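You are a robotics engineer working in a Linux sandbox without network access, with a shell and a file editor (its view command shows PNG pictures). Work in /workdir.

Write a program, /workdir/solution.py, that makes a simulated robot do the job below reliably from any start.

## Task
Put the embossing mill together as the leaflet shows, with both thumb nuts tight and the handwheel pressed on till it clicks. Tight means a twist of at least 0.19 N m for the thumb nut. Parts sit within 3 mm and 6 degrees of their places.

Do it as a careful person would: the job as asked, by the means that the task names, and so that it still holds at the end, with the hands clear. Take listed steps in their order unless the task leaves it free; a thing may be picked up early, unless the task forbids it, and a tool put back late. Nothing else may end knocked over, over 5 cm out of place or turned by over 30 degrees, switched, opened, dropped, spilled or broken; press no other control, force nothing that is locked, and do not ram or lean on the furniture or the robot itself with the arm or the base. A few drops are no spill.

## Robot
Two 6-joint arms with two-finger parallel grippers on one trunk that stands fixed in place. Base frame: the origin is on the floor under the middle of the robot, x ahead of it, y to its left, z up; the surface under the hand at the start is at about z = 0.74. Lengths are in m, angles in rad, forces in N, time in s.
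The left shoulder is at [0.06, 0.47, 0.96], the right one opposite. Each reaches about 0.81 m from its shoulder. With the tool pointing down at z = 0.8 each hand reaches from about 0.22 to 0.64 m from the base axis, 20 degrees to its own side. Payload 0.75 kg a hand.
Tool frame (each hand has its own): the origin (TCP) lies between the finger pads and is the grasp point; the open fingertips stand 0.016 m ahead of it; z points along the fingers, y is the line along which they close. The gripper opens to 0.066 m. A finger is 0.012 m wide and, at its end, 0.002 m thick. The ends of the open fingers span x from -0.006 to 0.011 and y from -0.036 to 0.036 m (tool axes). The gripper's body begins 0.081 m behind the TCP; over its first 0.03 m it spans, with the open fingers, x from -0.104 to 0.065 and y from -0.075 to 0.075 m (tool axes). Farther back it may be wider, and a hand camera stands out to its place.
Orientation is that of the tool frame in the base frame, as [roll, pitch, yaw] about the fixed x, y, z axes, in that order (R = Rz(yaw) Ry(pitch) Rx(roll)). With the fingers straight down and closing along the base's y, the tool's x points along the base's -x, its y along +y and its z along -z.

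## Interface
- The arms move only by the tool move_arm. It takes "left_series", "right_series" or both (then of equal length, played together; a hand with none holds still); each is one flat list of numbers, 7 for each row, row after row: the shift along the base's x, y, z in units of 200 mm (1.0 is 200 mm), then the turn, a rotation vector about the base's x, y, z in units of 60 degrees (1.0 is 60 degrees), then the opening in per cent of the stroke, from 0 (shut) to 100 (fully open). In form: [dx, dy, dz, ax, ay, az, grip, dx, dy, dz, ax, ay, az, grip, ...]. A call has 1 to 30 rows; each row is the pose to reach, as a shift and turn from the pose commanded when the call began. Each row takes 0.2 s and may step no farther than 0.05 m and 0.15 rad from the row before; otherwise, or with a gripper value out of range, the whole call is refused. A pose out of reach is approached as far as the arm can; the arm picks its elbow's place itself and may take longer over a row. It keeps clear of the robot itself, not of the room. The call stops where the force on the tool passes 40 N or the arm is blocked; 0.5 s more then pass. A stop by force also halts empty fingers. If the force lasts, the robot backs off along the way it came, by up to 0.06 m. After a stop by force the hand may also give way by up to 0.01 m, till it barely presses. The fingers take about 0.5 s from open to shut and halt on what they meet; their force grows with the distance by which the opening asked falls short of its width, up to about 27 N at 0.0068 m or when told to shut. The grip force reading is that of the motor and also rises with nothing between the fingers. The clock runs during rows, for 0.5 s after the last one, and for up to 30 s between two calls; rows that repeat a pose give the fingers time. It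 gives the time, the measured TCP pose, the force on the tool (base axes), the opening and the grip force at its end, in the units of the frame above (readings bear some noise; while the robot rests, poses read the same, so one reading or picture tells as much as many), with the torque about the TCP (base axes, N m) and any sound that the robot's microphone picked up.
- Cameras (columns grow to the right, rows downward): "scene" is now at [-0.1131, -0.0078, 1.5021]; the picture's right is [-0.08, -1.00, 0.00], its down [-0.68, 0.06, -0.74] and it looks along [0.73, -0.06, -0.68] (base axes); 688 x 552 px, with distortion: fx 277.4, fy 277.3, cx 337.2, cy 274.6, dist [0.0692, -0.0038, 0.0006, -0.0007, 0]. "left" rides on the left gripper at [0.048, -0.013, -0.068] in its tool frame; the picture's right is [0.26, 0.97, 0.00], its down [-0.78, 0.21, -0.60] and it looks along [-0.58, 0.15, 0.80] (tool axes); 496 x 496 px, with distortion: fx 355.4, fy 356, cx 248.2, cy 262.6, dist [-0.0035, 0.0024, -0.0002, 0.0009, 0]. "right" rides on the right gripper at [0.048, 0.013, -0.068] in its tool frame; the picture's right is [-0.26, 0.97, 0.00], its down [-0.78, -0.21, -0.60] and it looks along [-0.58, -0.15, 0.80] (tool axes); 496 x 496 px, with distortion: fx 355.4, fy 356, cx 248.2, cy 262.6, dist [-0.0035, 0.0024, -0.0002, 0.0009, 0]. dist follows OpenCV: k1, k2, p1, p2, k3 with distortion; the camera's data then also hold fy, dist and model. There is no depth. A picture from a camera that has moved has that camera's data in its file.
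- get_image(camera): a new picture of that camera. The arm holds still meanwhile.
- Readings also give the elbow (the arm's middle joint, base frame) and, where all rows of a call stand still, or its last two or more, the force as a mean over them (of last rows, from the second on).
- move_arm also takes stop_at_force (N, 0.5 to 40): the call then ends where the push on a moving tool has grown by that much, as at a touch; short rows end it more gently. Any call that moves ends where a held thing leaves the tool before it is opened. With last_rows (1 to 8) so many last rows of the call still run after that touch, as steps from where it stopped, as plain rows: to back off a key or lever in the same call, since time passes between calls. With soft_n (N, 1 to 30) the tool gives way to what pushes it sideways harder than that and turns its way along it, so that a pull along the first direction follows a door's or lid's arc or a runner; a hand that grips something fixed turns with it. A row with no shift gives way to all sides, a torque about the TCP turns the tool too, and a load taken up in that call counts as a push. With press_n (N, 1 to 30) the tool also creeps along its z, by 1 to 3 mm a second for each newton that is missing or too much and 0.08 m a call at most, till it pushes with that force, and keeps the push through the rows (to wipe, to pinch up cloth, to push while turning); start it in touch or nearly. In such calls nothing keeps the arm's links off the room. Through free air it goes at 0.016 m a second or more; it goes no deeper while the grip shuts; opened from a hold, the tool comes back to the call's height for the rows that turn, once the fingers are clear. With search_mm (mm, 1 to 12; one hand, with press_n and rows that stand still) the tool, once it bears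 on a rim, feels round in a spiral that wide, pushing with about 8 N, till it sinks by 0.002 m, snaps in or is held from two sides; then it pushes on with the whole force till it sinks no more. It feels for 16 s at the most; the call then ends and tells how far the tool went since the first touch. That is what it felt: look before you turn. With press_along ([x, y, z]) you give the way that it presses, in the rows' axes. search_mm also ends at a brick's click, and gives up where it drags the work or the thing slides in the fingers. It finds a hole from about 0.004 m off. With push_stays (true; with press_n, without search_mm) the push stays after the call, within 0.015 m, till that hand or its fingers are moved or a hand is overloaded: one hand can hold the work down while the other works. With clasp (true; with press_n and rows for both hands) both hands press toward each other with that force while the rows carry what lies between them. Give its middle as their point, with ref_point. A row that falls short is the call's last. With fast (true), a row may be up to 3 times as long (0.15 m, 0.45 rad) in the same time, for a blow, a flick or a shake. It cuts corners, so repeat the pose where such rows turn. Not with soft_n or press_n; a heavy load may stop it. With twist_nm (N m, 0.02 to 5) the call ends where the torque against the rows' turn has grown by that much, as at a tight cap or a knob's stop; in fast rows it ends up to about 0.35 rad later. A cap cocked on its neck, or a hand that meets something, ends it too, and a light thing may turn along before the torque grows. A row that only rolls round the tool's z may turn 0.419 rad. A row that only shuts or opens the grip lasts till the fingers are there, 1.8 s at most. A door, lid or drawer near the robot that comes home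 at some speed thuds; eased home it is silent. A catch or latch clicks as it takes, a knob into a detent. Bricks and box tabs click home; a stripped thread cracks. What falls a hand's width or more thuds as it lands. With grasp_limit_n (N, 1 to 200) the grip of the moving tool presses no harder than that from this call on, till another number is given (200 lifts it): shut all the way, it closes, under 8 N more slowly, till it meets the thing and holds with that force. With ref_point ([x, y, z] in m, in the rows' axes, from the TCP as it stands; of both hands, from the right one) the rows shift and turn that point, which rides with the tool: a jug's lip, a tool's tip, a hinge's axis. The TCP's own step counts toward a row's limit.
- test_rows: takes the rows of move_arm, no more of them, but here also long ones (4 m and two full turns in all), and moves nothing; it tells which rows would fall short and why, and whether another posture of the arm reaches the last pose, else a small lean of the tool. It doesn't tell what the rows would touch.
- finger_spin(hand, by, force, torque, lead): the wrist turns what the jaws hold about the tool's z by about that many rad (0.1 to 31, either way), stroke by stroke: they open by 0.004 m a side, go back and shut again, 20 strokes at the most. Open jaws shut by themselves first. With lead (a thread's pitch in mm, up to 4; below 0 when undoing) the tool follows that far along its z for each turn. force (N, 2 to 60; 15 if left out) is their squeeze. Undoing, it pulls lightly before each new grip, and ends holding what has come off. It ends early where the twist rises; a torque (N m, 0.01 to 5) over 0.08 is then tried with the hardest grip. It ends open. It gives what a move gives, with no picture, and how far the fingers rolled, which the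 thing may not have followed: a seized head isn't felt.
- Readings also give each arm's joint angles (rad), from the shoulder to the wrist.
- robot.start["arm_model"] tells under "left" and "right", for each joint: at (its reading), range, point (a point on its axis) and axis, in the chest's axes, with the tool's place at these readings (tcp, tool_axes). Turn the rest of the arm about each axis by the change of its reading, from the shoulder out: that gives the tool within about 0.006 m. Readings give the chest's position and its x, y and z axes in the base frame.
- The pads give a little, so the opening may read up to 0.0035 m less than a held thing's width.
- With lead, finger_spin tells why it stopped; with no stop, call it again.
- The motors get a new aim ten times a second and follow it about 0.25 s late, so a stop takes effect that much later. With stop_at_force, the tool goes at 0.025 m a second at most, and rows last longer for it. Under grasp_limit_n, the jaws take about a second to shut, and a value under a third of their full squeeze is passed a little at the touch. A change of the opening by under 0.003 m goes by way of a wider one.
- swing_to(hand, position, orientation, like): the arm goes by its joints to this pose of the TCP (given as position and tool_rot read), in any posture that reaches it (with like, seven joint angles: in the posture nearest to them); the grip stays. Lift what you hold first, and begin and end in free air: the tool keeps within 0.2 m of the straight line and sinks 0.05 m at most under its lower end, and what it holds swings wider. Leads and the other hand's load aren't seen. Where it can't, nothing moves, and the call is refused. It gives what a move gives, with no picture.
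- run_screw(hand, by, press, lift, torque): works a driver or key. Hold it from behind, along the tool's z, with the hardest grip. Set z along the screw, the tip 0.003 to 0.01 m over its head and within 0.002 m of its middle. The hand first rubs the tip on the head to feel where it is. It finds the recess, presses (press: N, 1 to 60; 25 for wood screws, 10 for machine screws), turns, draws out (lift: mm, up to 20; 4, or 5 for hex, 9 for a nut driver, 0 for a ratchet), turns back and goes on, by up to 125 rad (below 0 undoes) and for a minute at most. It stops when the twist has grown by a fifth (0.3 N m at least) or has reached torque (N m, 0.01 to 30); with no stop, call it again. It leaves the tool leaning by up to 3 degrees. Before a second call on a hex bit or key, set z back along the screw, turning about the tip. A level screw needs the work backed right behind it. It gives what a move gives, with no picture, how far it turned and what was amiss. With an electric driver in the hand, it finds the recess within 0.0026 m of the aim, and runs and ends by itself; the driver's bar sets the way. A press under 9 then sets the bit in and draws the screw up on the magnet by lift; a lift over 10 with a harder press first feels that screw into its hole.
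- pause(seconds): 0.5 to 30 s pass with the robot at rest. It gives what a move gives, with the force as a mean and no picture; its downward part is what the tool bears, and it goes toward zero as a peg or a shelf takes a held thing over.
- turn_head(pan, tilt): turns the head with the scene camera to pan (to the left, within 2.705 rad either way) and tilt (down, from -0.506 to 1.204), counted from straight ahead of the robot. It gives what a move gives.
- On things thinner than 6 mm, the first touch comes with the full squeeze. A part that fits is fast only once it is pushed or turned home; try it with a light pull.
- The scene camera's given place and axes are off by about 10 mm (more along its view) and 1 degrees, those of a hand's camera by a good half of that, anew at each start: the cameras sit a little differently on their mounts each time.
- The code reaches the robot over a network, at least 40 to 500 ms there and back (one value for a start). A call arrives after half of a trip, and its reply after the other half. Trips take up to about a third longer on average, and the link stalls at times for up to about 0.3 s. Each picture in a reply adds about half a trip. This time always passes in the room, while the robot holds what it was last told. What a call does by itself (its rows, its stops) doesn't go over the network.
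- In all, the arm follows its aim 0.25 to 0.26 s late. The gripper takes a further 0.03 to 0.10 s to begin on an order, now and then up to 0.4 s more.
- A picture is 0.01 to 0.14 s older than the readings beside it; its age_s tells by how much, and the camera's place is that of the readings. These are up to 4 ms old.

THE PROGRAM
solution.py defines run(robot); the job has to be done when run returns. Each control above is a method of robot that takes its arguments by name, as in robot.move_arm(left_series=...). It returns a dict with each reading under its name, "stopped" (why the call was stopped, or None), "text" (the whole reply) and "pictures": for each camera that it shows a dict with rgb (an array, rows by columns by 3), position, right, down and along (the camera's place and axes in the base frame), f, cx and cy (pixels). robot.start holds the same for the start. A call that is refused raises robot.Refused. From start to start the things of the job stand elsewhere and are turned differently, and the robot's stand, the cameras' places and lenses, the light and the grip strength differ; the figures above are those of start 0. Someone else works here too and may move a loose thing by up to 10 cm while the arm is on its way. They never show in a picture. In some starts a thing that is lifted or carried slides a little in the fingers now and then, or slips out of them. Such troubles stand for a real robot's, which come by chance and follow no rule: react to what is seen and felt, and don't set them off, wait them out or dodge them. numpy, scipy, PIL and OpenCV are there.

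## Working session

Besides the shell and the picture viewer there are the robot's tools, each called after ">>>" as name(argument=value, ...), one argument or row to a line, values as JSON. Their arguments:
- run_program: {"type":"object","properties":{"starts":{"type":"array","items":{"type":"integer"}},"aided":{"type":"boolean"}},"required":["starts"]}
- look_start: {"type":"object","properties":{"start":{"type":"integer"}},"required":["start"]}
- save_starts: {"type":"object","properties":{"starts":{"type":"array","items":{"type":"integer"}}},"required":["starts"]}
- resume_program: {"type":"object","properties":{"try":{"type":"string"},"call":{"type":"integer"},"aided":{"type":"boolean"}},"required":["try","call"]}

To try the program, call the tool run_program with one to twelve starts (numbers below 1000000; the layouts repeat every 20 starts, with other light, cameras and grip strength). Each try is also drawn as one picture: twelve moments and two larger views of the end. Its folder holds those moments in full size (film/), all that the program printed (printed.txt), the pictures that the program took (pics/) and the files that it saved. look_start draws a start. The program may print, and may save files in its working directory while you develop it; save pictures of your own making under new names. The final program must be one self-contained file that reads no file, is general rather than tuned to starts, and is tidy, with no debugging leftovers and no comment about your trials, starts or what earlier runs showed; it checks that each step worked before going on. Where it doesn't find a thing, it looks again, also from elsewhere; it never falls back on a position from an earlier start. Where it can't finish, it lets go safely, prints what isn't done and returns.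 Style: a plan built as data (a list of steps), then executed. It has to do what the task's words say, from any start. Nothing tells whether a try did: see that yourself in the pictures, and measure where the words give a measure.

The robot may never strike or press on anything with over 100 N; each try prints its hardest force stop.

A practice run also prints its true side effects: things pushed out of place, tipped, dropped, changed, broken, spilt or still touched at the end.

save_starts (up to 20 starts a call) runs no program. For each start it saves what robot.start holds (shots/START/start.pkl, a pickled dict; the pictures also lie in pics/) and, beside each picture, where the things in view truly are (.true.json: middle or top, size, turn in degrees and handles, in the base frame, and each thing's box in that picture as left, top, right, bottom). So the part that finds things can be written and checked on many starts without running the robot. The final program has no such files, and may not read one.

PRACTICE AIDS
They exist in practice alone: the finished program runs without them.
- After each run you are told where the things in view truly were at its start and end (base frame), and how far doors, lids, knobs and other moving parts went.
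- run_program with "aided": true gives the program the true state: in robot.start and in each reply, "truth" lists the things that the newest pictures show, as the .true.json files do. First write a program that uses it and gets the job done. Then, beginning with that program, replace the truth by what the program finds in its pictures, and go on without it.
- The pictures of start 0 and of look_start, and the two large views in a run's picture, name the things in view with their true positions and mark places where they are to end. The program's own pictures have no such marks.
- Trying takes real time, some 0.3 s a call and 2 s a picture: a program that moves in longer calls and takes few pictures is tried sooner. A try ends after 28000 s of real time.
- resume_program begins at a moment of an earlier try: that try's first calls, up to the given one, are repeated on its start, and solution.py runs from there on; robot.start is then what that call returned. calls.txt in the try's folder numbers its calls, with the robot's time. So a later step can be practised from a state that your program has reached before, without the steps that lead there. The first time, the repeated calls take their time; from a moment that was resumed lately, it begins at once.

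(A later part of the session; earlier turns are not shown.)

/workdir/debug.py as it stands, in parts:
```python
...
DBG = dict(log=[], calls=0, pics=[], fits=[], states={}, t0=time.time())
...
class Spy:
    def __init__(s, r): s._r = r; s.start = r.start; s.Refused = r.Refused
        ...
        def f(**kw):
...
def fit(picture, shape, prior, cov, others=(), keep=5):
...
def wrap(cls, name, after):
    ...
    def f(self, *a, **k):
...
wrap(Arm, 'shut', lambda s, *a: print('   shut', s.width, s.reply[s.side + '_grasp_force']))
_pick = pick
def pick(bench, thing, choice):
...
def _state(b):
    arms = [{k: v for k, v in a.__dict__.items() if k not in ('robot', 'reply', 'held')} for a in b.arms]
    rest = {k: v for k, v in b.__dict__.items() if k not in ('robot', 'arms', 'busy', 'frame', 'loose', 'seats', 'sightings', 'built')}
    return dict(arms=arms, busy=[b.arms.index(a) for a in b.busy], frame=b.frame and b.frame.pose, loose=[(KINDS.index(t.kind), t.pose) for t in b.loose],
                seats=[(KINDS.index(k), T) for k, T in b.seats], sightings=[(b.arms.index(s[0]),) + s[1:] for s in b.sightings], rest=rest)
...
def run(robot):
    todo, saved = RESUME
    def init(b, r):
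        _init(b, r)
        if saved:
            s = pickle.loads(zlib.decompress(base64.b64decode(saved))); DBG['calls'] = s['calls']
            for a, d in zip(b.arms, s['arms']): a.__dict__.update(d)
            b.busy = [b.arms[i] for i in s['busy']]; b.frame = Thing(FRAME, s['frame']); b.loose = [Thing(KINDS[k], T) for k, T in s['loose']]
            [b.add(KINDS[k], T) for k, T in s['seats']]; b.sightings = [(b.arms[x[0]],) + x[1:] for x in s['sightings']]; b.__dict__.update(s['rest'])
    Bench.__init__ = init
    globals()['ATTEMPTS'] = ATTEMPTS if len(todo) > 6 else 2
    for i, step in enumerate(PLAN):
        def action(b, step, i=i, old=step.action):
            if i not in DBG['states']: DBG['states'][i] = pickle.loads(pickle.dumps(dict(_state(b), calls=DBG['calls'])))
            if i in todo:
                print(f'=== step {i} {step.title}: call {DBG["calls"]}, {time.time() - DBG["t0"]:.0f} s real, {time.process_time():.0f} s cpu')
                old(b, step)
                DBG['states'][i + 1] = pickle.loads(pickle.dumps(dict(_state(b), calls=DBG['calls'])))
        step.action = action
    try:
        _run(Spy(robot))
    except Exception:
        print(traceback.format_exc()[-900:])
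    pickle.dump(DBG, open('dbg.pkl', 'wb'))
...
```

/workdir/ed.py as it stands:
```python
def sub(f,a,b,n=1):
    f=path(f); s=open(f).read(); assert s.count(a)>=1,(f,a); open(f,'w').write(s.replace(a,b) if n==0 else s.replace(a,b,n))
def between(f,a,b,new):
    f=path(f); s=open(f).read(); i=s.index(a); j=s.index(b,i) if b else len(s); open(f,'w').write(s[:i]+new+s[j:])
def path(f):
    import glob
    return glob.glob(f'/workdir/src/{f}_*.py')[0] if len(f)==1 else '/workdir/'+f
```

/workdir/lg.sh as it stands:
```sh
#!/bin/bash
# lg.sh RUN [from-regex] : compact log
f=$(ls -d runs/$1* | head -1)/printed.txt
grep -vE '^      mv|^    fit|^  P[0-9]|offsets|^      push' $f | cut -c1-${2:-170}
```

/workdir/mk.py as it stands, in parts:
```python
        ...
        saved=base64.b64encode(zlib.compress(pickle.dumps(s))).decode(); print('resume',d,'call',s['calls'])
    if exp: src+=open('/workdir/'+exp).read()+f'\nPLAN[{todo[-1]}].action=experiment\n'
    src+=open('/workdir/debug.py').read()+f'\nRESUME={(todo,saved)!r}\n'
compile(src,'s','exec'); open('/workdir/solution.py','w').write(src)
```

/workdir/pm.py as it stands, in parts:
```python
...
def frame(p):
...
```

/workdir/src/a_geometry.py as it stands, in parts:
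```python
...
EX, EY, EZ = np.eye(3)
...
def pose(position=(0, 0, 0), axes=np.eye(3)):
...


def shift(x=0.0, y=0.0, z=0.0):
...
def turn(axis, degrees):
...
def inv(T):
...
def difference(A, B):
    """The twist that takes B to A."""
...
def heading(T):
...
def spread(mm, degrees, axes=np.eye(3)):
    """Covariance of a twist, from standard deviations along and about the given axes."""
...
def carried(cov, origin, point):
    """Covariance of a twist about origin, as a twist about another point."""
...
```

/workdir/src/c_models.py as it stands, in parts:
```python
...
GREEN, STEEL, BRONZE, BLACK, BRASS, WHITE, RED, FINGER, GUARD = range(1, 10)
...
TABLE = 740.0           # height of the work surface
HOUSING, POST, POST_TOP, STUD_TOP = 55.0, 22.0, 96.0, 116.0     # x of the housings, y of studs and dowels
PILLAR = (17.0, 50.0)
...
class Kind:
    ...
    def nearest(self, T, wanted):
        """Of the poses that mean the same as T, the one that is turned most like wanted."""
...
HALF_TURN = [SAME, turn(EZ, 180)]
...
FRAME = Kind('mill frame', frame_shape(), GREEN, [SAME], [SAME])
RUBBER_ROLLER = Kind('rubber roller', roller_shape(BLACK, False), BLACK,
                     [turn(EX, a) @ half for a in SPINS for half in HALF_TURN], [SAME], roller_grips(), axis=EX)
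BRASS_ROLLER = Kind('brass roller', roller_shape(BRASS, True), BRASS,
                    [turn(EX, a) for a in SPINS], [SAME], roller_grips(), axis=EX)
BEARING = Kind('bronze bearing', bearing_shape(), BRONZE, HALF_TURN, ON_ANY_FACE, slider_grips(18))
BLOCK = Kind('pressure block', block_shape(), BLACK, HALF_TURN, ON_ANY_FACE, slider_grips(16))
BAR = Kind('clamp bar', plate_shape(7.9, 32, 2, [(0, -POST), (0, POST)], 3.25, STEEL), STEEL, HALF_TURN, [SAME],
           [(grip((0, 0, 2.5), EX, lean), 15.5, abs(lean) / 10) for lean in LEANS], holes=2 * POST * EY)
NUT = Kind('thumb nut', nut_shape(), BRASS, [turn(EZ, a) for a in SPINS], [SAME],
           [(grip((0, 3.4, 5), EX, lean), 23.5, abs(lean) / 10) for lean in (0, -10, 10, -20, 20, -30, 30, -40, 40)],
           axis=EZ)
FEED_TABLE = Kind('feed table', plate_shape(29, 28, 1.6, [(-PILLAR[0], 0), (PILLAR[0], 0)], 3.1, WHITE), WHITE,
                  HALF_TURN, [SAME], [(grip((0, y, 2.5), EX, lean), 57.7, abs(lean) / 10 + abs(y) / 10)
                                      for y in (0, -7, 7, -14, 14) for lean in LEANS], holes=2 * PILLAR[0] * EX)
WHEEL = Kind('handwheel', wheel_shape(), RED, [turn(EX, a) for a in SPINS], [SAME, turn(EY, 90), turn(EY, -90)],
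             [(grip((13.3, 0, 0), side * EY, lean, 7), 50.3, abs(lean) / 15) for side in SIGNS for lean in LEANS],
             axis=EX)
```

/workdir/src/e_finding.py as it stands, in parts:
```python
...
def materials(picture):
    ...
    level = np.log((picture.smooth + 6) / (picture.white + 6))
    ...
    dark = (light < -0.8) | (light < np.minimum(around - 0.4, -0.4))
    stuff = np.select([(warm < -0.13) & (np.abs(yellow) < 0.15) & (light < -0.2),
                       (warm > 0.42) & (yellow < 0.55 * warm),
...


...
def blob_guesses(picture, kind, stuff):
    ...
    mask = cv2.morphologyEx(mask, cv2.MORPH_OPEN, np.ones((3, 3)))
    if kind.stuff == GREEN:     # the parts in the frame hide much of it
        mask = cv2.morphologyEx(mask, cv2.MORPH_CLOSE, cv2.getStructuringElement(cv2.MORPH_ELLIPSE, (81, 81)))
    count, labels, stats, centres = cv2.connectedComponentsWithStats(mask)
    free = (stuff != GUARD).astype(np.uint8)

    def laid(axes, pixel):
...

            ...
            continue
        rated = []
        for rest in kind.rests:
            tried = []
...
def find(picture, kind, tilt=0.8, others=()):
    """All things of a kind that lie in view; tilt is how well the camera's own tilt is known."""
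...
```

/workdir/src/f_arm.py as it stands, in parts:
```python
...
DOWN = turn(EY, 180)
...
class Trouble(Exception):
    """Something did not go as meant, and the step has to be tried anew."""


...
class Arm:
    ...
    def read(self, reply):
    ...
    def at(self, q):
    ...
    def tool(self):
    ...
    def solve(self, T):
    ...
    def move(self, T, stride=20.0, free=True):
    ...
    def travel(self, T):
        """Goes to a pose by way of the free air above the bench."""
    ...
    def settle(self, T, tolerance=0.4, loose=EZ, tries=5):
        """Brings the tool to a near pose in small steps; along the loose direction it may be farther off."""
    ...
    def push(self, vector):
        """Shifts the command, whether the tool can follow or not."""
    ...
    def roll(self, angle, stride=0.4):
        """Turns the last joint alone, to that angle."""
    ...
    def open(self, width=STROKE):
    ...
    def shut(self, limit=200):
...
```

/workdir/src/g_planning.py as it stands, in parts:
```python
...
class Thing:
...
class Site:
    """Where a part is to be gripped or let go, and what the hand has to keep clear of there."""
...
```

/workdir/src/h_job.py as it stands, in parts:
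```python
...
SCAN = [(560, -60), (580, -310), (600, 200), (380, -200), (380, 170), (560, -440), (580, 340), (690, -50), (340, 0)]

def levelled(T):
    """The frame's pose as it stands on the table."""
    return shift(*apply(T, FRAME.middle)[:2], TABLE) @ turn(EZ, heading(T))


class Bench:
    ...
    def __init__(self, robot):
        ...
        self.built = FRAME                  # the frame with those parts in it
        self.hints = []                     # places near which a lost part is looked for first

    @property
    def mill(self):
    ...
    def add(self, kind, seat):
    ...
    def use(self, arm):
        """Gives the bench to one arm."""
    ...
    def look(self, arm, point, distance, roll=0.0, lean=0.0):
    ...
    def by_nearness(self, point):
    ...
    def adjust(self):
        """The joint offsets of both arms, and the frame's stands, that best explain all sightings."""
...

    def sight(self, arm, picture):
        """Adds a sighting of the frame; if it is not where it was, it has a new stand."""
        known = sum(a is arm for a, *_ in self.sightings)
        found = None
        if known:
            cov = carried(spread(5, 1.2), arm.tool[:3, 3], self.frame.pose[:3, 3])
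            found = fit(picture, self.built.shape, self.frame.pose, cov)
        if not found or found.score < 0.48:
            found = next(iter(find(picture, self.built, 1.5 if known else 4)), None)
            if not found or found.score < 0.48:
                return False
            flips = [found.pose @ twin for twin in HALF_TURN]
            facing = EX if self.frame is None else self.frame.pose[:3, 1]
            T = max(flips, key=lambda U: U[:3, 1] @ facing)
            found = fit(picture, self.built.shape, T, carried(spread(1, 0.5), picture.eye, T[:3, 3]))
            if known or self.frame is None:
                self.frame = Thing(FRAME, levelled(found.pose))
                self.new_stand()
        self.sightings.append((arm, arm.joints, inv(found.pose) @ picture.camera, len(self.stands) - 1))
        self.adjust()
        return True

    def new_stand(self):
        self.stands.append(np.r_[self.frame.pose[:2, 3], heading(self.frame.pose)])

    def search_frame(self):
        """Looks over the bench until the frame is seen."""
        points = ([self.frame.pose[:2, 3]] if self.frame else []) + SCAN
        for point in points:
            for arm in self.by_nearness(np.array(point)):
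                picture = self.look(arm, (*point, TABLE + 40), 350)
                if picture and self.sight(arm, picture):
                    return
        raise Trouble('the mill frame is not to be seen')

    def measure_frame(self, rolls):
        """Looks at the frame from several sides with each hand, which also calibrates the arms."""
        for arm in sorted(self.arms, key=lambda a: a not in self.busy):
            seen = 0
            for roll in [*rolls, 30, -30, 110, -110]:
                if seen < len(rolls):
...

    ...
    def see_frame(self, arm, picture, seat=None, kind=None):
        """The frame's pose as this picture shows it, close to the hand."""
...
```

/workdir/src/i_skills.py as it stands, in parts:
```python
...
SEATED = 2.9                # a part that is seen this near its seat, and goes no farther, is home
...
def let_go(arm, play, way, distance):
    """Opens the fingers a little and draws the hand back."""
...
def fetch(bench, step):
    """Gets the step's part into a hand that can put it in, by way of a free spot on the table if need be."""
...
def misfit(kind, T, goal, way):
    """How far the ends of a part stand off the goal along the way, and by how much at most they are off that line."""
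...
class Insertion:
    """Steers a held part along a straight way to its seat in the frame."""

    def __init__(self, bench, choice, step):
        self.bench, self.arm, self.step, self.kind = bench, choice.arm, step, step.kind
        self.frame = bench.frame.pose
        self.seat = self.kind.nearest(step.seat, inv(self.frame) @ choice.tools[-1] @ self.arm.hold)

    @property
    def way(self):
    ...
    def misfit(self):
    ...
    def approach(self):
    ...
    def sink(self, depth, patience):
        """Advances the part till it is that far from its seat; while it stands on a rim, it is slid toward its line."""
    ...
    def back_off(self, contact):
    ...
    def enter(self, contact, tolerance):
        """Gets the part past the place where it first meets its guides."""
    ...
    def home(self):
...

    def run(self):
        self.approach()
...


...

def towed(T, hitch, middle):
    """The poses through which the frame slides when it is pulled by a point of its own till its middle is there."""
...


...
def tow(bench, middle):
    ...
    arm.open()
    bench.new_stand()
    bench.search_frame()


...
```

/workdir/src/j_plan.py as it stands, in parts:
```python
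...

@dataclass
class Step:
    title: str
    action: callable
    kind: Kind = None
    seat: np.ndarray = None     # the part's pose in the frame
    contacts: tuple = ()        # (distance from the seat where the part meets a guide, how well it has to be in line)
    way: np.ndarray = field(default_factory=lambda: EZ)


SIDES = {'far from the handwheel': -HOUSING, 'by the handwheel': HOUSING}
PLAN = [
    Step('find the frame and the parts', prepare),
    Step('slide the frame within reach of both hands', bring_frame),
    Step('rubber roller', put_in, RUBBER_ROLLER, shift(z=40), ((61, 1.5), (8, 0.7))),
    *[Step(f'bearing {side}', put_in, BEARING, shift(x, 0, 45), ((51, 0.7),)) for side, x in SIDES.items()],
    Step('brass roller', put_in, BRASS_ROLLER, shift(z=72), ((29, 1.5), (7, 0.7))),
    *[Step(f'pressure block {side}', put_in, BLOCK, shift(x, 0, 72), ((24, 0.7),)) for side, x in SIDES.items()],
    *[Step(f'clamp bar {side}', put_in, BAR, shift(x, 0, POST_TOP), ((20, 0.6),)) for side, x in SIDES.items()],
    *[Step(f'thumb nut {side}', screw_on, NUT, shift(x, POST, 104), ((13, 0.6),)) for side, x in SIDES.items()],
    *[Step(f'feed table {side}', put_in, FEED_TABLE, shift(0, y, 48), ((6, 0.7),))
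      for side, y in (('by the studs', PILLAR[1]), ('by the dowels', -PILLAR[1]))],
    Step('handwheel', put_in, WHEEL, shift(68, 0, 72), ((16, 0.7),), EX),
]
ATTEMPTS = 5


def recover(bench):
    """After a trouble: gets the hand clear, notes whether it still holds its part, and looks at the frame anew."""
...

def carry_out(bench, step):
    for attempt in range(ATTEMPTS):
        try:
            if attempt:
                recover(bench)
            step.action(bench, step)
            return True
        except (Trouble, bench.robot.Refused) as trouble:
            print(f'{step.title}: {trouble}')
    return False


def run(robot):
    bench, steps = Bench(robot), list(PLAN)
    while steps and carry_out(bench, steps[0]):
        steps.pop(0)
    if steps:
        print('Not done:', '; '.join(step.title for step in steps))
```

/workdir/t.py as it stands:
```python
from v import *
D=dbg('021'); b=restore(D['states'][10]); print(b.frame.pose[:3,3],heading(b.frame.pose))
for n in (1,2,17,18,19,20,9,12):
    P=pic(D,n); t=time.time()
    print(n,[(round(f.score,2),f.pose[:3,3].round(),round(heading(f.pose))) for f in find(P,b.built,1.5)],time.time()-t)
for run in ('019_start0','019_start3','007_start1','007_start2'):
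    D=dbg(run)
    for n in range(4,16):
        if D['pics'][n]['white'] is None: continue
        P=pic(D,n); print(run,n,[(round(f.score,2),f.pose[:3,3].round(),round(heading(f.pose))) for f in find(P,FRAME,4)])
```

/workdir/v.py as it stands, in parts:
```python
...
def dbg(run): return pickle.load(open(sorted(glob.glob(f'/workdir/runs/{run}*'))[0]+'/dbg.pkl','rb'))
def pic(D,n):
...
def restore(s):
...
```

View /workdir/pics/m.png

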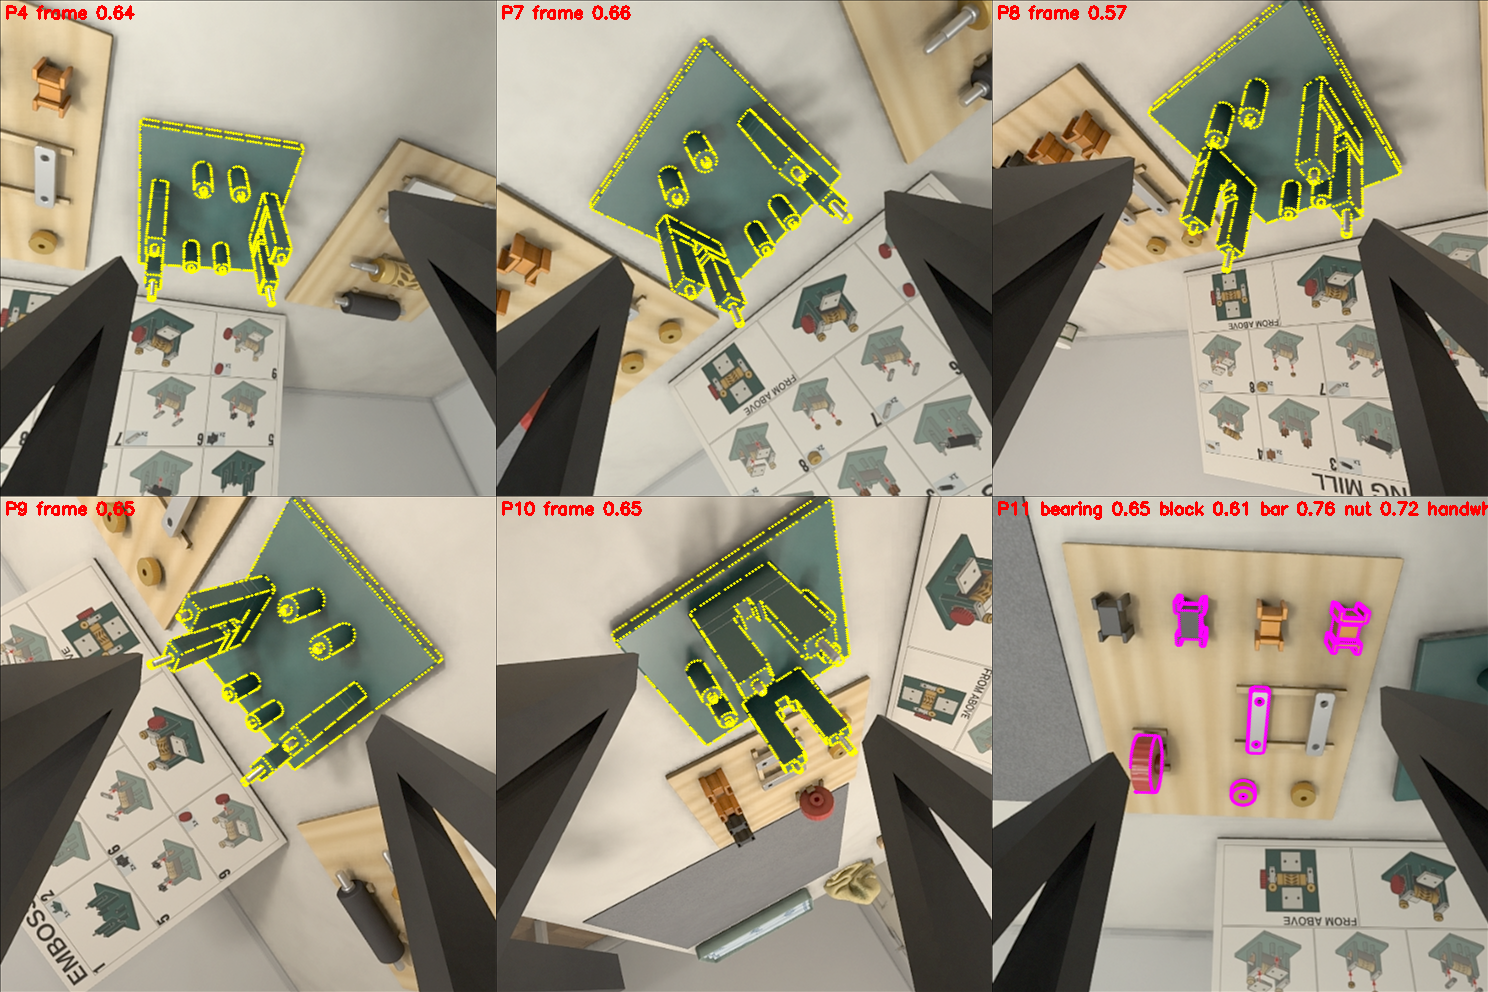

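```bash
cd /workdir; python3 - <<'EOF'
from ed import *
sub('e',"""    if kind.stuff == GREEN:     # the parts in the frame hide much of it
        mask = cv2.morphologyEx(mask, cv2.MORPH_CLOSE, cv2.getStructuringElement(cv2.MORPH_ELLIPSE, (81, 81)))
""","")
sub('e',"""        rated = []
        for rest in kind.rests:""","""        if kind.stuff == GREEN:     # the parts in the frame hide much of it
            blob = cv2.fillConvexPoly(blob, cv2.convexHull(cv2.findNonZero(blob)), 1) & free
            centre = cv2.findNonZero(blob)[:, 0].mean(0)
        rated = []
        for rest in kind.rests:""")
EOF
sed -i "s/,'007_start1','007_start2'//" t.py; python3 t.py
```

```text
[332.25 -29.14 740.  ] -58.22607592050922
1 [(0.6, array([328., -29., 739.]), 114)] 0.8861196041107178
2 [] 1.0488102436065674
17 [(0.59, array([327., -29., 739.]), -66)] 1.1922779083251953
18 [] 0.029430150985717773
19 [(0.61, array([327., -29., 739.]), 114)] 1.1765084266662598
20 [] 1.1628220081329346
9 [] 1.079655647277832
12 [] 0.021777629852294922
019_start0 4 [(0.61, array([519., -57., 743.]), -81)]
019_start0 5 [(0.63, array([530., -76., 740.]), -81)]
019_start0 6 [(0.63, array([531., -81., 739.]), -81)]
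019_start0 7 [(0.65, array([529., -77., 741.]), -82)]
019_start0 8 [(0.55, array([533., -73., 740.]), -83)]
019_start0 9 []
019_start0 10 [(0.63, array([529., -72., 739.]), -82)]
019_start0 11 []
019_start0 12 []
019_start0 13 [(0.64, array([530., -75., 739.]), -82)]
019_start0 14 []
019_start0 15 [(0.63, array([323., -76., 741.]), -73)]
019_start3 4 [(0.63, array([591., -82., 739.]), -78)]
019_start3 5 [(0.62, array([581., -53., 739.]), -79)]
019_start3 6 [(0.6, array([582., -58., 741.]), -79)]
019_start3 7 [(0.65, array([579., -53., 739.]), -79)]
019_start3 8 [(0.57, array([584., -49., 728.]), -82)]
019_start3 9 [(0.64, array([595., -79., 740.]), -81)]
019_start3 10 [(0.64, array([597., -77., 740.]), -81)]
019_start3 11 []
019_start3 12 []
019_start3 13 []
019_start3 14 []
019_start3 15 [(0.59, array([324., -71., 737.]), -75)]
```

```bash
cd /workdir; cat > t.py <<'EOF'
from v import *
import dev,re
src=open('src/e_finding.py').read()
sets=[]
D=dbg('021'); b=restore(D['states'][10])
sets+=[(pic(D,n),b.built) for n in (1,2,17,18,19,20,35,36)]
for run,ns in (('019_start0',(4,5,6,7,8,9,10,15)),('019_start3',(4,5,6,7,8,9,10,15,18,19,20,21,22))):
    D=dbg(run); sets+=[(pic(D,n),FRAME) for n in ns]
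for name,s in (('hull',src),('nohull',src.replace('if kind.stuff == GREEN:  ','if 0:  ')),('hull.09',src.replace('warm < -0.13','warm < -0.09')),('hull.07',src.replace('warm < -0.13','warm < -0.07'))):
    exec(s,dev.__dict__)
    print(name,[round(max([f.score for f in dev.find(P,k,3)],default=0),2) for P,k in sets])
EOF
python3 t.py
```

```text
hull [0.6, 0, 0.59, 0, 0.62, 0, 0.58, 0, 0.61, 0.62, 0.63, 0.65, 0.55, 0, 0.63, 0.63, 0.63, 0.62, 0.6, 0.65, 0.57, 0.64, 0.64, 0.59, 0.61, 0.64, 0.61, 0.6, 0.6]
nohull [0.6, 0, 0.59, 0, 0.62, 0, 0.58, 0, 0.61, 0.63, 0.63, 0.65, 0.55, 0.57, 0.63, 0.63, 0.63, 0.62, 0.6, 0.65, 0.57, 0.64, 0.64, 0.59, 0.61, 0.64, 0.61, 0.6, 0.6]
hull.09 [0.6, 0, 0.59, 0.52, 0.62, 0, 0.58, 0.55, 0.61, 0.63, 0.63, 0.65, 0.55, 0, 0.63, 0.63, 0.63, 0.62, 0.6, 0.65, 0.57, 0.64, 0.64, 0.59, 0.61, 0.64, 0.61, 0.6, 0.6]
hull.07 [0.6, 0.51, 0.59, 0.52, 0, 0.54, 0.58, 0.55, 0.61, 0.63, 0.63, 0.65, 0.55, 0, 0.63, 0.63, 0.63, 0.62, 0.6, 0.65, 0.57, 0.64, 0.64, 0.59, 0.61, 0.64, 0.61, 0.6, 0.6]
```

```bash
cd /workdir; python3 - <<'EOF'
from ed import *
sub('e',"""        if kind.stuff == GREEN:     # the parts in the frame hide much of it
            blob = cv2.fillConvexPoly(blob, cv2.convexHull(cv2.findNonZero(blob)), 1) & free
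            centre = cv2.findNonZero(blob)[:, 0].mean(0)
""","")
sub('e','warm < -0.13','warm < -0.09')
sub('f','''    """Something did not go as meant, and the step has to be tried anew."""
''','''    """Something did not go as meant, and has to be tried anew."""


class Lost(Trouble):
    """A part is not where it was put, so that its step has to begin again."""
''')
between('h','    def sight(self, arm, picture):','    def measure_frame','''    def sight(self, arm, picture):
        """Adds a sighting of the frame; if it is not where it was, it has a new stand."""
        known, shape, found = any(a is arm for a, *_ in self.sightings), self.built.shape, None
        for mm, degrees in ((0, 0), (25, 15)) if known else ():
            T = self.frame.pose
            cov = carried(spread(5, 1.2), arm.tool[:3, 3], T[:3, 3]) + spread((mm, mm, 0), (0, 0, degrees))
            found = fit(picture, shape, T, cov, keep=8)
            if found.score > FRAME_SEEN:
                break
        if not found or found.score <= FRAME_SEEN:
            found = next(iter(find(picture, self.built, 1.5 if known else 4)), None)
            if not found or found.score <= FRAME_SEEN:
                return False
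            facing = EX if self.frame is None else self.frame.pose[:3, 1]
            T = max((found.pose @ twin for twin in HALF_TURN), key=lambda U: U[:3, 1] @ facing)
            found = fit(picture, shape, T, carried(spread(1, 0.5), picture.eye, T[:3, 3]))
        if self.frame is None or known and np.linalg.norm(difference(found.pose, self.frame.pose) * NEW_STAND) > 1:
            self.frame = Thing(FRAME, levelled(found.pose))
            self.new_stand()
        self.sightings.append((arm, arm.joints, inv(found.pose) @ picture.camera, len(self.stands) - 1))
        self.adjust()
        return True

    def new_stand(self):
        self.stands.append(np.r_[self.frame.pose[:2, 3], heading(self.frame.pose)])

    def search_frame(self):
        """Looks where the frame was, and then over the whole bench, until it is seen."""
        points = SCAN
        if self.frame:
            points = [self.frame.pose[:2, 3]] + SCAN
            self.new_stand()
        for point in points:
            for arm in self.by_nearness(np.array(point)):
                picture = self.look(arm, (*point, TABLE + 40), 350)
                if picture and self.sight(arm, picture):
                    return
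        raise Trouble('the mill frame is not to be seen')

''')
sub('h','''

def levelled''','''FRAME_SEEN = 0.46                                       # the least score of a true sighting
NEW_STAND = 1 / np.r_[14, 14, np.inf, np.inf, np.inf, 0.07]     # a frame seen this far off has been moved


def levelled''')
sub('h',"""        self.hints = []                     # places near which a lost part is looked for first
""","""        self.hints = []                     # places near which a lost part is looked for first
        self.insertion = None               # the part that is being put in
""")
sub('i','''    bench.new_stand()
    bench.search_frame()''','''    bench.search_frame()''')
sub('i','''    def __init__(self, bench, choice, step):
        self.bench, self.arm, self.step, self.kind = bench, choice.arm, step, step.kind
        self.frame = bench.frame.pose
        self.seat = self.kind.nearest(step.seat, inv(self.frame) @ choice.tools[-1] @ self.arm.hold)
''','''    def __init__(self, bench, choice, step):
        self.bench, self.arm, self.step, self.kind = bench, choice.arm, step, step.kind
        self.frame = bench.frame.pose
        self.seat = self.kind.nearest(step.seat, inv(self.frame) @ choice.tools[-1] @ self.arm.hold)
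        self.left_at = None         # how far from its seat the part was let go
''')
between('i','    def run(self):','def towed','''    def release(self, play=3):
        """Leaves the part where it is, and draws the hand back to where its camera shows all of it."""
        if self.arm.opening == 0:
            self.left_at = self.offset
            let_go(self.arm, play, self.way, min(self.step.contacts[0][0], 30) + 15)
            self.arm.open()

    def inspect(self):
        """Looks at the part that was let go, and gives how far its farther end is from the seat."""
        bench, arm, kind = self.bench, self.arm, self.kind
        self.frame = bench.frame.pose
        if np.linalg.norm((self.tool(30) - arm.tool)[:3, 3]) > 45:
            bench.use(arm)
            arm.travel(self.tool(35))
        picture, seat = arm.picture(), shift(*self.left_at * self.step.way) @ self.seat
        self.frame = bench.see_frame(arm, picture, seat, kind)
        goal, best = self.frame @ self.seat, None
        for mm, degrees in ((1.5, 1.5), (4, 6)):
            found = fit(picture, kind.shape, self.frame @ seat, spread(mm, degrees), [(bench.built.shape, self.frame)])
            best = found if best is None or found.score > best.score + 0.05 else best
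            if best.score > 0.45:
                break
        along, aside = misfit(kind, kind.nearest(best.pose, goal), goal, self.way)
        if best.score < 0.3 or aside > 3.5:
            bench.hints.insert(0, goal[:2, 3])
            raise Lost(f'the {kind.name} is not in its place')
        self.left_at = along.mean()
        return along.max()


def target_site(bench, step):
    F = bench.frame.pose
    return Site(F @ step.seat, bench.mill, way=F[:3, :3] @ step.way, play=3, upright=step.kind is NUT)


def bring_in(bench, step):
    """Fetches the part and gets it into its guides."""
    insertion = bench.insertion = Insertion(bench, fetch(bench, step), step)
    insertion.approach()
    for contact in step.contacts:
        insertion.enter(*contact)


def put_in(bench, step):
    bring_in(bench, step)
    insertion, contact = bench.insertion, step.contacts[-1]
    for _ in range(3):
        if insertion.home():
            return
        insertion.back_off(contact[0])
        insertion.enter(*contact)
    if not insertion.home():
        raise Trouble(f'the {step.kind.name} sticks {insertion.offset:.1f} mm short of its seat')


def check_seat(bench, step):
    """Lets the part go and looks at it; one that has not come to its seat is taken out again."""
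    insertion = bench.insertion
    insertion.release()
    if (high := insertion.inspect()) > SEATED:
        bench.loose.insert(0, Thing(step.kind, insertion.frame @ shift(*insertion.left_at * step.way) @ insertion.seat))
        raise Lost(f'the {step.kind.name} stands {high:.1f} mm off its seat')
    bench.add(step.kind, step.seat)


# -- the nuts

SWING = 2.75        # a stroke turns the wrist from this angle on one side to the same on the other
LIGHT = 12          # the grip for running a nut down, in N
SNUG, TIGHT = 0.15, 0.31    # wrist torques in N m; the latter allows for friction and for the reading's error


def start_nut(bench, step):
    """Sets the nut on its stud and gives it a first turn."""
    bring_in(bench, step)
    insertion, arm = bench.insertion, bench.insertion.arm
    insertion.sink(3, patience=1)
    insertion.look()
    insertion.left_at, arm.held = insertion.offset, None
    arm.shut(LIGHT)
    arm.roll(SWING)


def regrip_nut(insertion, angle):
    """Opens the fingers, turns the wrist back to that angle and centres it over the nut; gives the nut's height."""
    arm = insertion.arm
    if arm.opening == 0:
        arm.open(42)
        arm.push(8 * EZ)
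        arm.roll(angle)
    height = insertion.inspect()
    T = insertion.frame @ shift(z=insertion.left_at + 22.5) @ insertion.step.seat @ DOWN
    T = arm.at(np.r_[arm.solve(T)[:5], angle])
    if abs(arm.joints[5] - angle) > 0.2:
        arm.move(shift(z=15) @ arm.at(np.r_[arm.solve(T)[:5], arm.joints[5]]))
        arm.roll(angle)
    arm.move(T, stride=4)
    arm.settle(T, 1.0, np.zeros(3), tries=3)
    return height


def run_nut_down(bench, step):
    """Turns the nut stroke by stroke until it bears on its bar."""
    insertion, arm, heights = bench.insertion, bench.insertion.arm, []
    while len(heights) < 4 or heights[-4] - heights[-1] > 0.8:
        heights.append(regrip_nut(insertion, -SWING))
        arm.shut(LIGHT)
        arm.push(-1.5 * EZ)
        for angle in (0, SWING) if heights[-1] < 2 else (SWING,):
            arm.roll(angle)
            if arm.twist > SNUG and heights[-1] < 2:
                return
    raise Trouble(f'the thumb nut goes no farther, {heights[-1]:.1f} mm above its bar')


def tighten_nut(bench, step):
    insertion, arm = bench.insertion, bench.insertion.arm
    regrip_nut(insertion, 0)
    arm.shut()
    if abs(arm.width - 23) > 4:
        raise Trouble('the fingers missed the thumb nut')
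    unloaded = arm.twist
    while arm.command[5] < SWING:
        arm.roll(arm.command[5] + (0.03 if arm.twist - unloaded > 0.08 else 0.12))
        if min(arm.twist, arm.twist - unloaded) > TIGHT:
            return insertion.release(8)
    raise Trouble('the thumb nut does not come tight')


# -- the frame

''')
between('j','@dataclass','ATTEMPTS = 5','''@dataclass
class Step:
    title: str
    actions: tuple
    kind: Kind = None
    seat: np.ndarray = None     # the part's pose in the frame
    contacts: tuple = ()        # (distance from the seat where the part meets a guide, how well it has to be in line)
    way: np.ndarray = field(default_factory=lambda: EZ)


SET_IN = (put_in, check_seat)
SCREW_ON = (start_nut, run_nut_down, tighten_nut, check_seat)
PRESS_ON = (put_in, check_seat)
SIDES = {'far from the handwheel': -HOUSING, 'by the handwheel': HOUSING}
PLAN = [
    Step('find the frame and the parts', (prepare,)),
    Step('slide the frame within reach of both hands', (bring_frame,)),
    Step('rubber roller', SET_IN, RUBBER_ROLLER, shift(z=40), ((61, 1.5), (8, 0.7))),
    *[Step(f'bearing {side}', SET_IN, BEARING, shift(x, 0, 45), ((51, 0.7),)) for side, x in SIDES.items()],
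    Step('brass roller', SET_IN, BRASS_ROLLER, shift(z=72), ((29, 1.5), (7, 0.7))),
    *[Step(f'pressure block {side}', SET_IN, BLOCK, shift(x, 0, 72), ((24, 0.7),)) for side, x in SIDES.items()],
    *[Step(f'clamp bar {side}', SET_IN, BAR, shift(x, 0, POST_TOP), ((20, 0.6),)) for side, x in SIDES.items()],
    *[Step(f'thumb nut {side}', SCREW_ON, NUT, shift(x, POST, 104), ((13, 0.6),)) for side, x in SIDES.items()],
    *[Step(f'feed table {side}', SET_IN, FEED_TABLE, shift(0, y, 48), ((6, 0.7),))
      for side, y in (('by the studs', PILLAR[1]), ('by the dowels', -PILLAR[1]))],
    Step('handwheel', PRESS_ON, WHEEL, shift(68, 0, 72), ((16, 0.7),), EX),
]
''')
between('j','def carry_out','def run','''def carry_out(bench, step):
    """Goes through a step's actions; one that fails is tried anew."""
    done = 0
    for attempt in range(ATTEMPTS):
        try:
            if attempt:
                recover(bench)
            while done < len(step.actions):
                step.actions[done](bench, step)
                done += 1
            return True
        except (Trouble, bench.robot.Refused) as trouble:
            print(f'{step.title}: {trouble}')
            done *= not isinstance(trouble, Lost)
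    return False


''')
between('debug.py','    for i, step in enumerate(PLAN):','    try:\n        _run','''    old = carry_out
    def wrapped_step(b, step):
        i = next(k for k, s in enumerate(PLAN) if s is step)
        if i not in DBG['states']: DBG['states'][i] = pickle.loads(pickle.dumps(dict(_state(b), calls=DBG['calls'])))
        if i not in todo: return True
        print(f'=== step {i} {step.title}: call {DBG["calls"]}, t {b.arms[0].reply["t"]}, {time.time() - DBG["t0"]:.0f} s real, {time.process_time():.0f} s cpu')
        ok = old(b, step)
        if ok: DBG['states'][i + 1] = pickle.loads(pickle.dumps(dict(_state(b), calls=DBG['calls'])))
        return ok
    globals()['carry_out'] = wrapped_step
''')
sub('debug.py',"'sightings', 'built')","'sightings', 'built', 'insertion')")
sub('debug.py',"_pick = pick","""wrap(Arm, 'roll', lambda s, *a: print(f'      roll c{DBG["calls"]} q6 {s.joints[5]:.3f} twist {s.twist:.2f} F {s.reply[s.side + "_contact_force"]} w {s.width:.1f} t {s.reply["t"]}'))
_inspect = Insertion.inspect
def inspect(s):
    r = _inspect(s); print(f'   inspect {s.left_at:.1f} ({r:.1f}) score {DBG["fits"][-1]["score"]:.2f} frame {s.frame[:2,3]} {heading(s.frame):.1f}'); return r
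Insertion.inspect = inspect
_pick = pick""")
sub('mk.py',"PLAN[{todo[-1]}].action=experiment","PLAN[{todo[-1]}].actions=(experiment,)")
sub('lg.sh',"|^      push'","|^      push|^      roll'")
EOF
cat > ex1.py <<'EOF'

def experiment(bench, step):
    bring_in(bench, step)
    ins = bench.insertion; arm = ins.arm
    ins.sink(3, 2); ins.look()
    for k in range(16):
        arm.push(-2.5 * ins.way)
        F = inv(ins.frame)[:3,:3] @ arm.reply[arm.side + '_contact_force']
        print('   press', k, round(ins.offset,1), F, [k for k in arm.reply if 'sound' in k or 'heard' in k])
        if k % 3 == 2: ins.look(); print('   frame', ins.frame[:2,3], heading(ins.frame))
        if 'click' in arm.reply['text']: print(arm.reply['text']); break
    ins.look()
    ins.release(8); ins.inspect()
EOF
python3 mk.py 12-14 019_start0 8 ex1.py
```

```text
resume /workdir/runs/019_start0 call 319
```

>>> resume_program(
  try="019_start0",
  call=319,
)

```text
start 0: the program ran to its end; ended at 969 s after 290 calls; force stops 0; side effects: em wheel is still touched; picture: runs/024_start0/film.png
truly, at the start (base frame, m): mill frame middle [0.528, -0.072, 0.797], turned -82.0 degrees; rubber roller middle [0.676, 0.172, 0.764], turned -180.0 degrees; brass roller middle [0.606, 0.161, 0.764], turned -180.0 degrees; bronze bearing middle [0.495, -0.225, 0.762], turned -90.0 degrees; pressure block middle [0.495, -0.34, 0.76], turned -90.0 degrees; clamp bar middle [0.58, -0.23, 0.758], turned -90.0 degrees; feed table middle [0.509, 0.226, 0.758], turned -90.0 degrees; bronze bearing middle [0.495, -0.282, 0.762], turned -90.0 degrees; pressure block middle [0.495, -0.397, 0.76], turned -90.0 degrees; clamp bar middle [0.58, -0.285, 0.758], turned -90.0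 degrees; feed table middle [0.509, 0.116, 0.758], turned -90.0 degrees; thumb nut middle [0.665, -0.232, 0.755], turned 90.0 degrees; thumb nut middle [0.665, -0.294, 0.755], turned 90.0 degrees; handwheel middle [0.619, -0.381, 0.774], turned 0.0 degrees; bearing board middle [0.58, -0.31, 0.749], turned -90.0 degrees; roller board middle [0.584, 0.171, 0.747], turned -90.0 degrees
truly, at the end (base frame, m): mill frame middle [0.334, -0.027, 0.797], turned -58.0 degrees; rubber roller middle [0.334, -0.026, 0.78], turned -148.0 degrees; brass roller middle [0.339, -0.035, 0.812], turned -148.0 degrees; bronze bearing middle [0.305, 0.02, 0.799], turned -58.0 degrees; pressure block middle [0.363, -0.073, 0.824], turned -58.0 degrees; clamp bar middle [0.58, -0.23, 0.758], turned -90.0 degrees; feed table middle [0.377, 0.0, 0.791], turned -58.0 degrees; bronze bearing middle [0.363, -0.074, 0.799], turned -58.0 degrees; pressure block middle [0.305, 0.02, 0.824], turned 122.0 degrees; clamp bar middle [0.58, -0.285, 0.758], turned -90.0 degrees; feed table middle [0.291, -0.054, 0.791], turned -58.0 degrees; thumb nut middle [0.665, -0.232, 0.755], turned 90.0 degrees; thumb nut middle [0.665, -0.294, 0.755], turned 90.0 degrees; handwheel middle [0.392, -0.116, 0.811], turned -148.0 degrees; bearing board middle [0.58, -0.31, 0.749], turned -90.0 degrees; roller board middle [0.581, 0.172, 0.747], turned -90.0 degrees
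0.09] F [-4.7, -3.8, 0.2] w 51.1
  P46 right call 595 tool [ 386.89 -117.    821.92] w 51.1
    fit mill frame 0.50 n61 d[-1.26 -0.13  0.28  0.45  0.23  0.04] sd[0.58 0.48 0.49 0.26 0.38 0.17]
    fit handwheel 0.47 n202 d[ 0.03  0.01  0.02  0.02  0.02 -0.04] sd[0.19 0.21 0.22 0.71 1.03 0.4 ]
    fit handwheel 0.47 n203 d[ 0.04 -0.01  0.01  0.05  0.03 -0.04] sd[0.2  0.24 0.25 0.74 1.04 0.4 ]
   => along 20.56 (20.7) aside 1.00 off [20.56  0.88 -0.15  0.29 -0.48  0.02]
      mv r c596 err [ 0.21  0.39 -0.27 -0.06  0.19 -0.04] F [-0.7, -0.2, 0.1] w 51.1
      mv r c597 err [-0.56 -0.54 -0.37 -0.21  0.21  0.01] F [-0.7, -0.7, -2.0] w 51.1
      mv r c598 err [ 1.01  0.33  0.    0.04 -0.24  0.07] F [2.1, 1.3, -1.9] w 51.1
      mv r c599 err [ 0.26 -0.09  0.15 -0.08  0.02  0.01] F [-0.3, 0.8, -2.4] w 51.1
  P47 right call 600 tool [ 386.2  -117.08  822.09] w 51.1
    fit mill frame 0.57 n62 d[-0.58 -0.01  0.15  0.43  0.24 -0.03] sd[0.56 0.48 0.38 0.26 0.37 0.16]
    fit handwheel 0.48 n202 d[-0.01  0.01 -0.   -0.03 -0.02  0.01] sd[0.19 0.21 0.22 0.71 1.03 0.4 ]
    fit handwheel 0.48 n202 d[-0.02  0.04  0.02 -0.08 -0.05  0.02] sd[0.2  0.24 0.25 0.74 1.04 0.4 ]
   => along 20.07 (20.1) aside 0.85 off [20.07  0.71  0.2  -0.26 -0.17  0.04]
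      mv contact r c601 err [ 1.99  0.63 -0.73  0.39 -0.16 -0.52] F [-4.3, -5.6, 1.2] w 51.1
      push [-2.45  0.58  0.54] c602 tool [ 383.21 -109.42  820.98] F [-0.8, -3.1, 0.1]
      push [-2.45  0.03  1.32] c603 tool [ 383.13 -109.42  820.99] F [2.0, -0.1, -0.2]
      push [-2.45  0.03  1.34] c604 tool [ 380.43 -111.12  818.55] F [4.9, 3.7, -0.4]
      push [0.71 0.87 1.5 ] c605 tool [ 380.19 -111.3   818.64] F [2.7, 0.1, -2.7]
      push [1.1  1.11 1.5 ] c606 tool [ 379.22 -111.75  818.77] F [-0.4, -2.9, -2.1]
      push [1.29 1.84 1.5 ] c607 tool [ 380.75 -110.87  821.88] F [-1.4, -5.0, -2.3]
      mv contact r c608 err [ 2.2   3.09 -0.83  0.35 -0.12 -0.28] F [5.8, 5.4, -3.0] w 51.1
  P48 right call 609 tool [ 390.37 -118.6   820.97] w 51.1
    fit mill frame 0.60 n42 d[-0.31  0.08  2.08  0.13  0.26  0.19] sd[0.65 0.92 1.   0.33 0.4  0.42]
    fit handwheel 0.48 n209 d[ 0.02 -0.    0.01  0.04  0.03 -0.02] sd[0.2  0.21 0.22 0.71 1.04 0.4 ]
    fit handwheel 0.48 n209 d[ 0.02 -0.02 -0.01  0.07  0.05 -0.03] sd[0.21 0.25 0.26 0.74 1.04 0.4 ]
   => along 23.65 (23.8) aside 4.69 off [23.65  3.37 -3.08  0.47  0.53 -0.49]
handwheel: the handwheel does not go in
Not done: handwheel
END 609 calls, 49 pictures, 434 s real, 36 s cpu
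```

```bash
cd /workdir; ./lg.sh 024 200 | head -80; python3 v.py 024 20 21 22 23 46 47
```

```text
=== step 12 feed table by the studs: call 319, t 591.8, 1 s real, 1 s cpu
 pick feed table at [510.23 223.75 757.99] by left cost 2.1 grip [  0.  -10.4  18.5] leans [0, 0]
   shut 56.800000000000004 27.0
   => along 29.33 (29.5) aside 1.58 off [-1.17 -0.89 29.33 -0.46 -0.13 -0.35]
   => along 9.73 (9.8) aside 1.25 off [ 0.36 -1.12  9.73 -0.13  0.19  0.17]
   => along 11.89 (12.1) aside 1.40 off [-1.15  0.78 11.89  0.05  0.56  0.12]
   => along 9.78 (9.8) aside 1.42 off [ 0.87 -0.96  9.78  0.07 -0.06 -0.38]
   => along 0.36 (0.5) aside 1.79 off [ 0.04 -1.73  0.36 -0.25 -0.08 -0.18]
   inspect 0.3 (0.5) score 0.62 frame [332.66 -30.  ] -58.0
=== step 13 feed table by the dowels: call 366, t 596.8, 68 s real, 7 s cpu
 pick feed table at [510.78 114.   757.18] by left cost 2.4 grip [  0.  -10.4  18.5] leans [0, 0]
   shut 56.7 27.0
   => along 27.94 (28.3) aside 4.76 off [ 1.9  -3.99 27.94 -0.81 -0.52  1.04]
   => along 9.92 (10.3) aside 2.11 off [-0.22  1.88  9.93 -0.83 -0.4  -0.38]
   => along 8.86 (9.0) aside 0.43 off [-0.34  0.    8.86 -0.25 -0.17 -0.2 ]
   => along 0.33 (0.5) aside 1.71 off [ 0.08  1.6   0.33  0.39 -0.06  0.3 ]
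   inspect 0.2 (0.3) score 0.73 frame [332.45 -29.71] -58.2
=== step 14 handwheel: call 408, t 596.8, 130 s real, 12 s cpu
 pick handwheel at [ 616.49 -391.04  774.68] by right cost 0.1 grip [16.7  0.   9. ] leans [0, 0]
   shut 51.1 27.2
   => along 34.29 (34.4) aside 5.64 off [34.29  1.96  4.98  0.66 -0.26  0.14]
   => along 19.26 (19.4) aside 1.55 off [19.26  1.46 -0.15 -0.41  0.41 -0.44]
   => along 20.04 (20.1) aside 0.62 off [20.04 -0.48 -0.11 -0.37  0.01  0.05]
   => along 25.05 (25.2) aside 1.40 off [25.05 -0.17 -1.4   0.17 -0.48 -0.16]
   => along 19.83 (20.0) aside 2.60 off [19.83  1.96  1.41  0.39 -0.18  0.32]
   => along 20.59 (20.7) aside 2.47 off [20.59 -2.   -1.41 -0.28 -0.25  0.26]
   => along 20.57 (20.6) aside 0.46 off [20.57  0.   -0.41  0.07  0.11  0.02]
   => along 25.04 (25.2) aside 3.08 off [25.04 -0.78  2.89  0.15 -0.11 -0.34]
   => along 19.72 (19.9) aside 1.46 off [19.72  1.31  0.23 -0.17  0.04  0.39]
   => along 20.01 (20.0) aside 1.82 off [20.01  0.46 -1.74 -0.08 -0.06  0.02]
   => along 19.56 (19.6) aside 0.69 off [19.56  0.54  0.34 -0.26  0.01 -0.19]
   => along 24.34 (24.4) aside 0.93 off [24.34 -0.83 -0.03 -0.22 -0.24 -0.07]
   => along 19.28 (19.3) aside 0.60 off [19.28  0.39  0.22  0.38 -0.13  0.13]
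   => along 25.05 (25.2) aside 0.71 off [25.05 -0.12 -0.39 -0.6   0.45 -0.05]
handwheel: the handwheel does not go in
   => along 33.55 (33.7) aside 2.07 off [33.55  1.85 -0.42  0.2   0.06  0.51]
   => along 19.87 (20.0) aside 5.35 off [19.87  5.16 -0.04 -0.42 -0.27  0.17]
   => along 20.51 (20.5) aside 1.84 off [20.51  0.96 -1.46  0.27  0.03 -0.03]
   => along 19.87 (19.9) aside 1.78 off [19.87 -0.61  1.58  0.28  0.13 -0.13]
   => along 24.18 (24.3) aside 4.80 off [24.18  3.06  3.5   0.72  0.42  0.08]
   => along 20.26 (20.4) aside 0.38 off [20.26 -0.25 -0.2  -0.32 -0.37  0.06]
   => along 24.20 (24.3) aside 1.36 off [24.2   0.5   1.2   0.16 -0.06 -0.15]
   => along 21.87 (22.0) aside 3.31 off [21.87 -0.23 -3.2   0.09  0.3   0.06]
   => along 20.21 (20.3) aside 3.17 off [20.21  0.03  3.04 -0.24 -0.2  -0.07]
   => along 20.59 (20.6) aside 1.22 off [20.59 -0.37 -1.15 -0.05 -0.1  -0.05]
   => along 24.72 (24.9) aside 2.73 off [24.72 -0.01  2.65  0.38  0.35  0.03]
   => along 20.56 (20.7) aside 1.00 off [20.56  0.88 -0.15  0.29 -0.48  0.02]
   => along 20.07 (20.1) aside 0.85 off [20.07  0.71  0.2  -0.26 -0.17  0.04]
   => along 23.65 (23.8) aside 4.69 off [23.65  3.37 -3.08  0.47  0.53 -0.49]
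handwheel: the handwheel does not go in
Not done: handwheel
END 609 calls, 49 pictures, 434 s real, 36 s cpu
```

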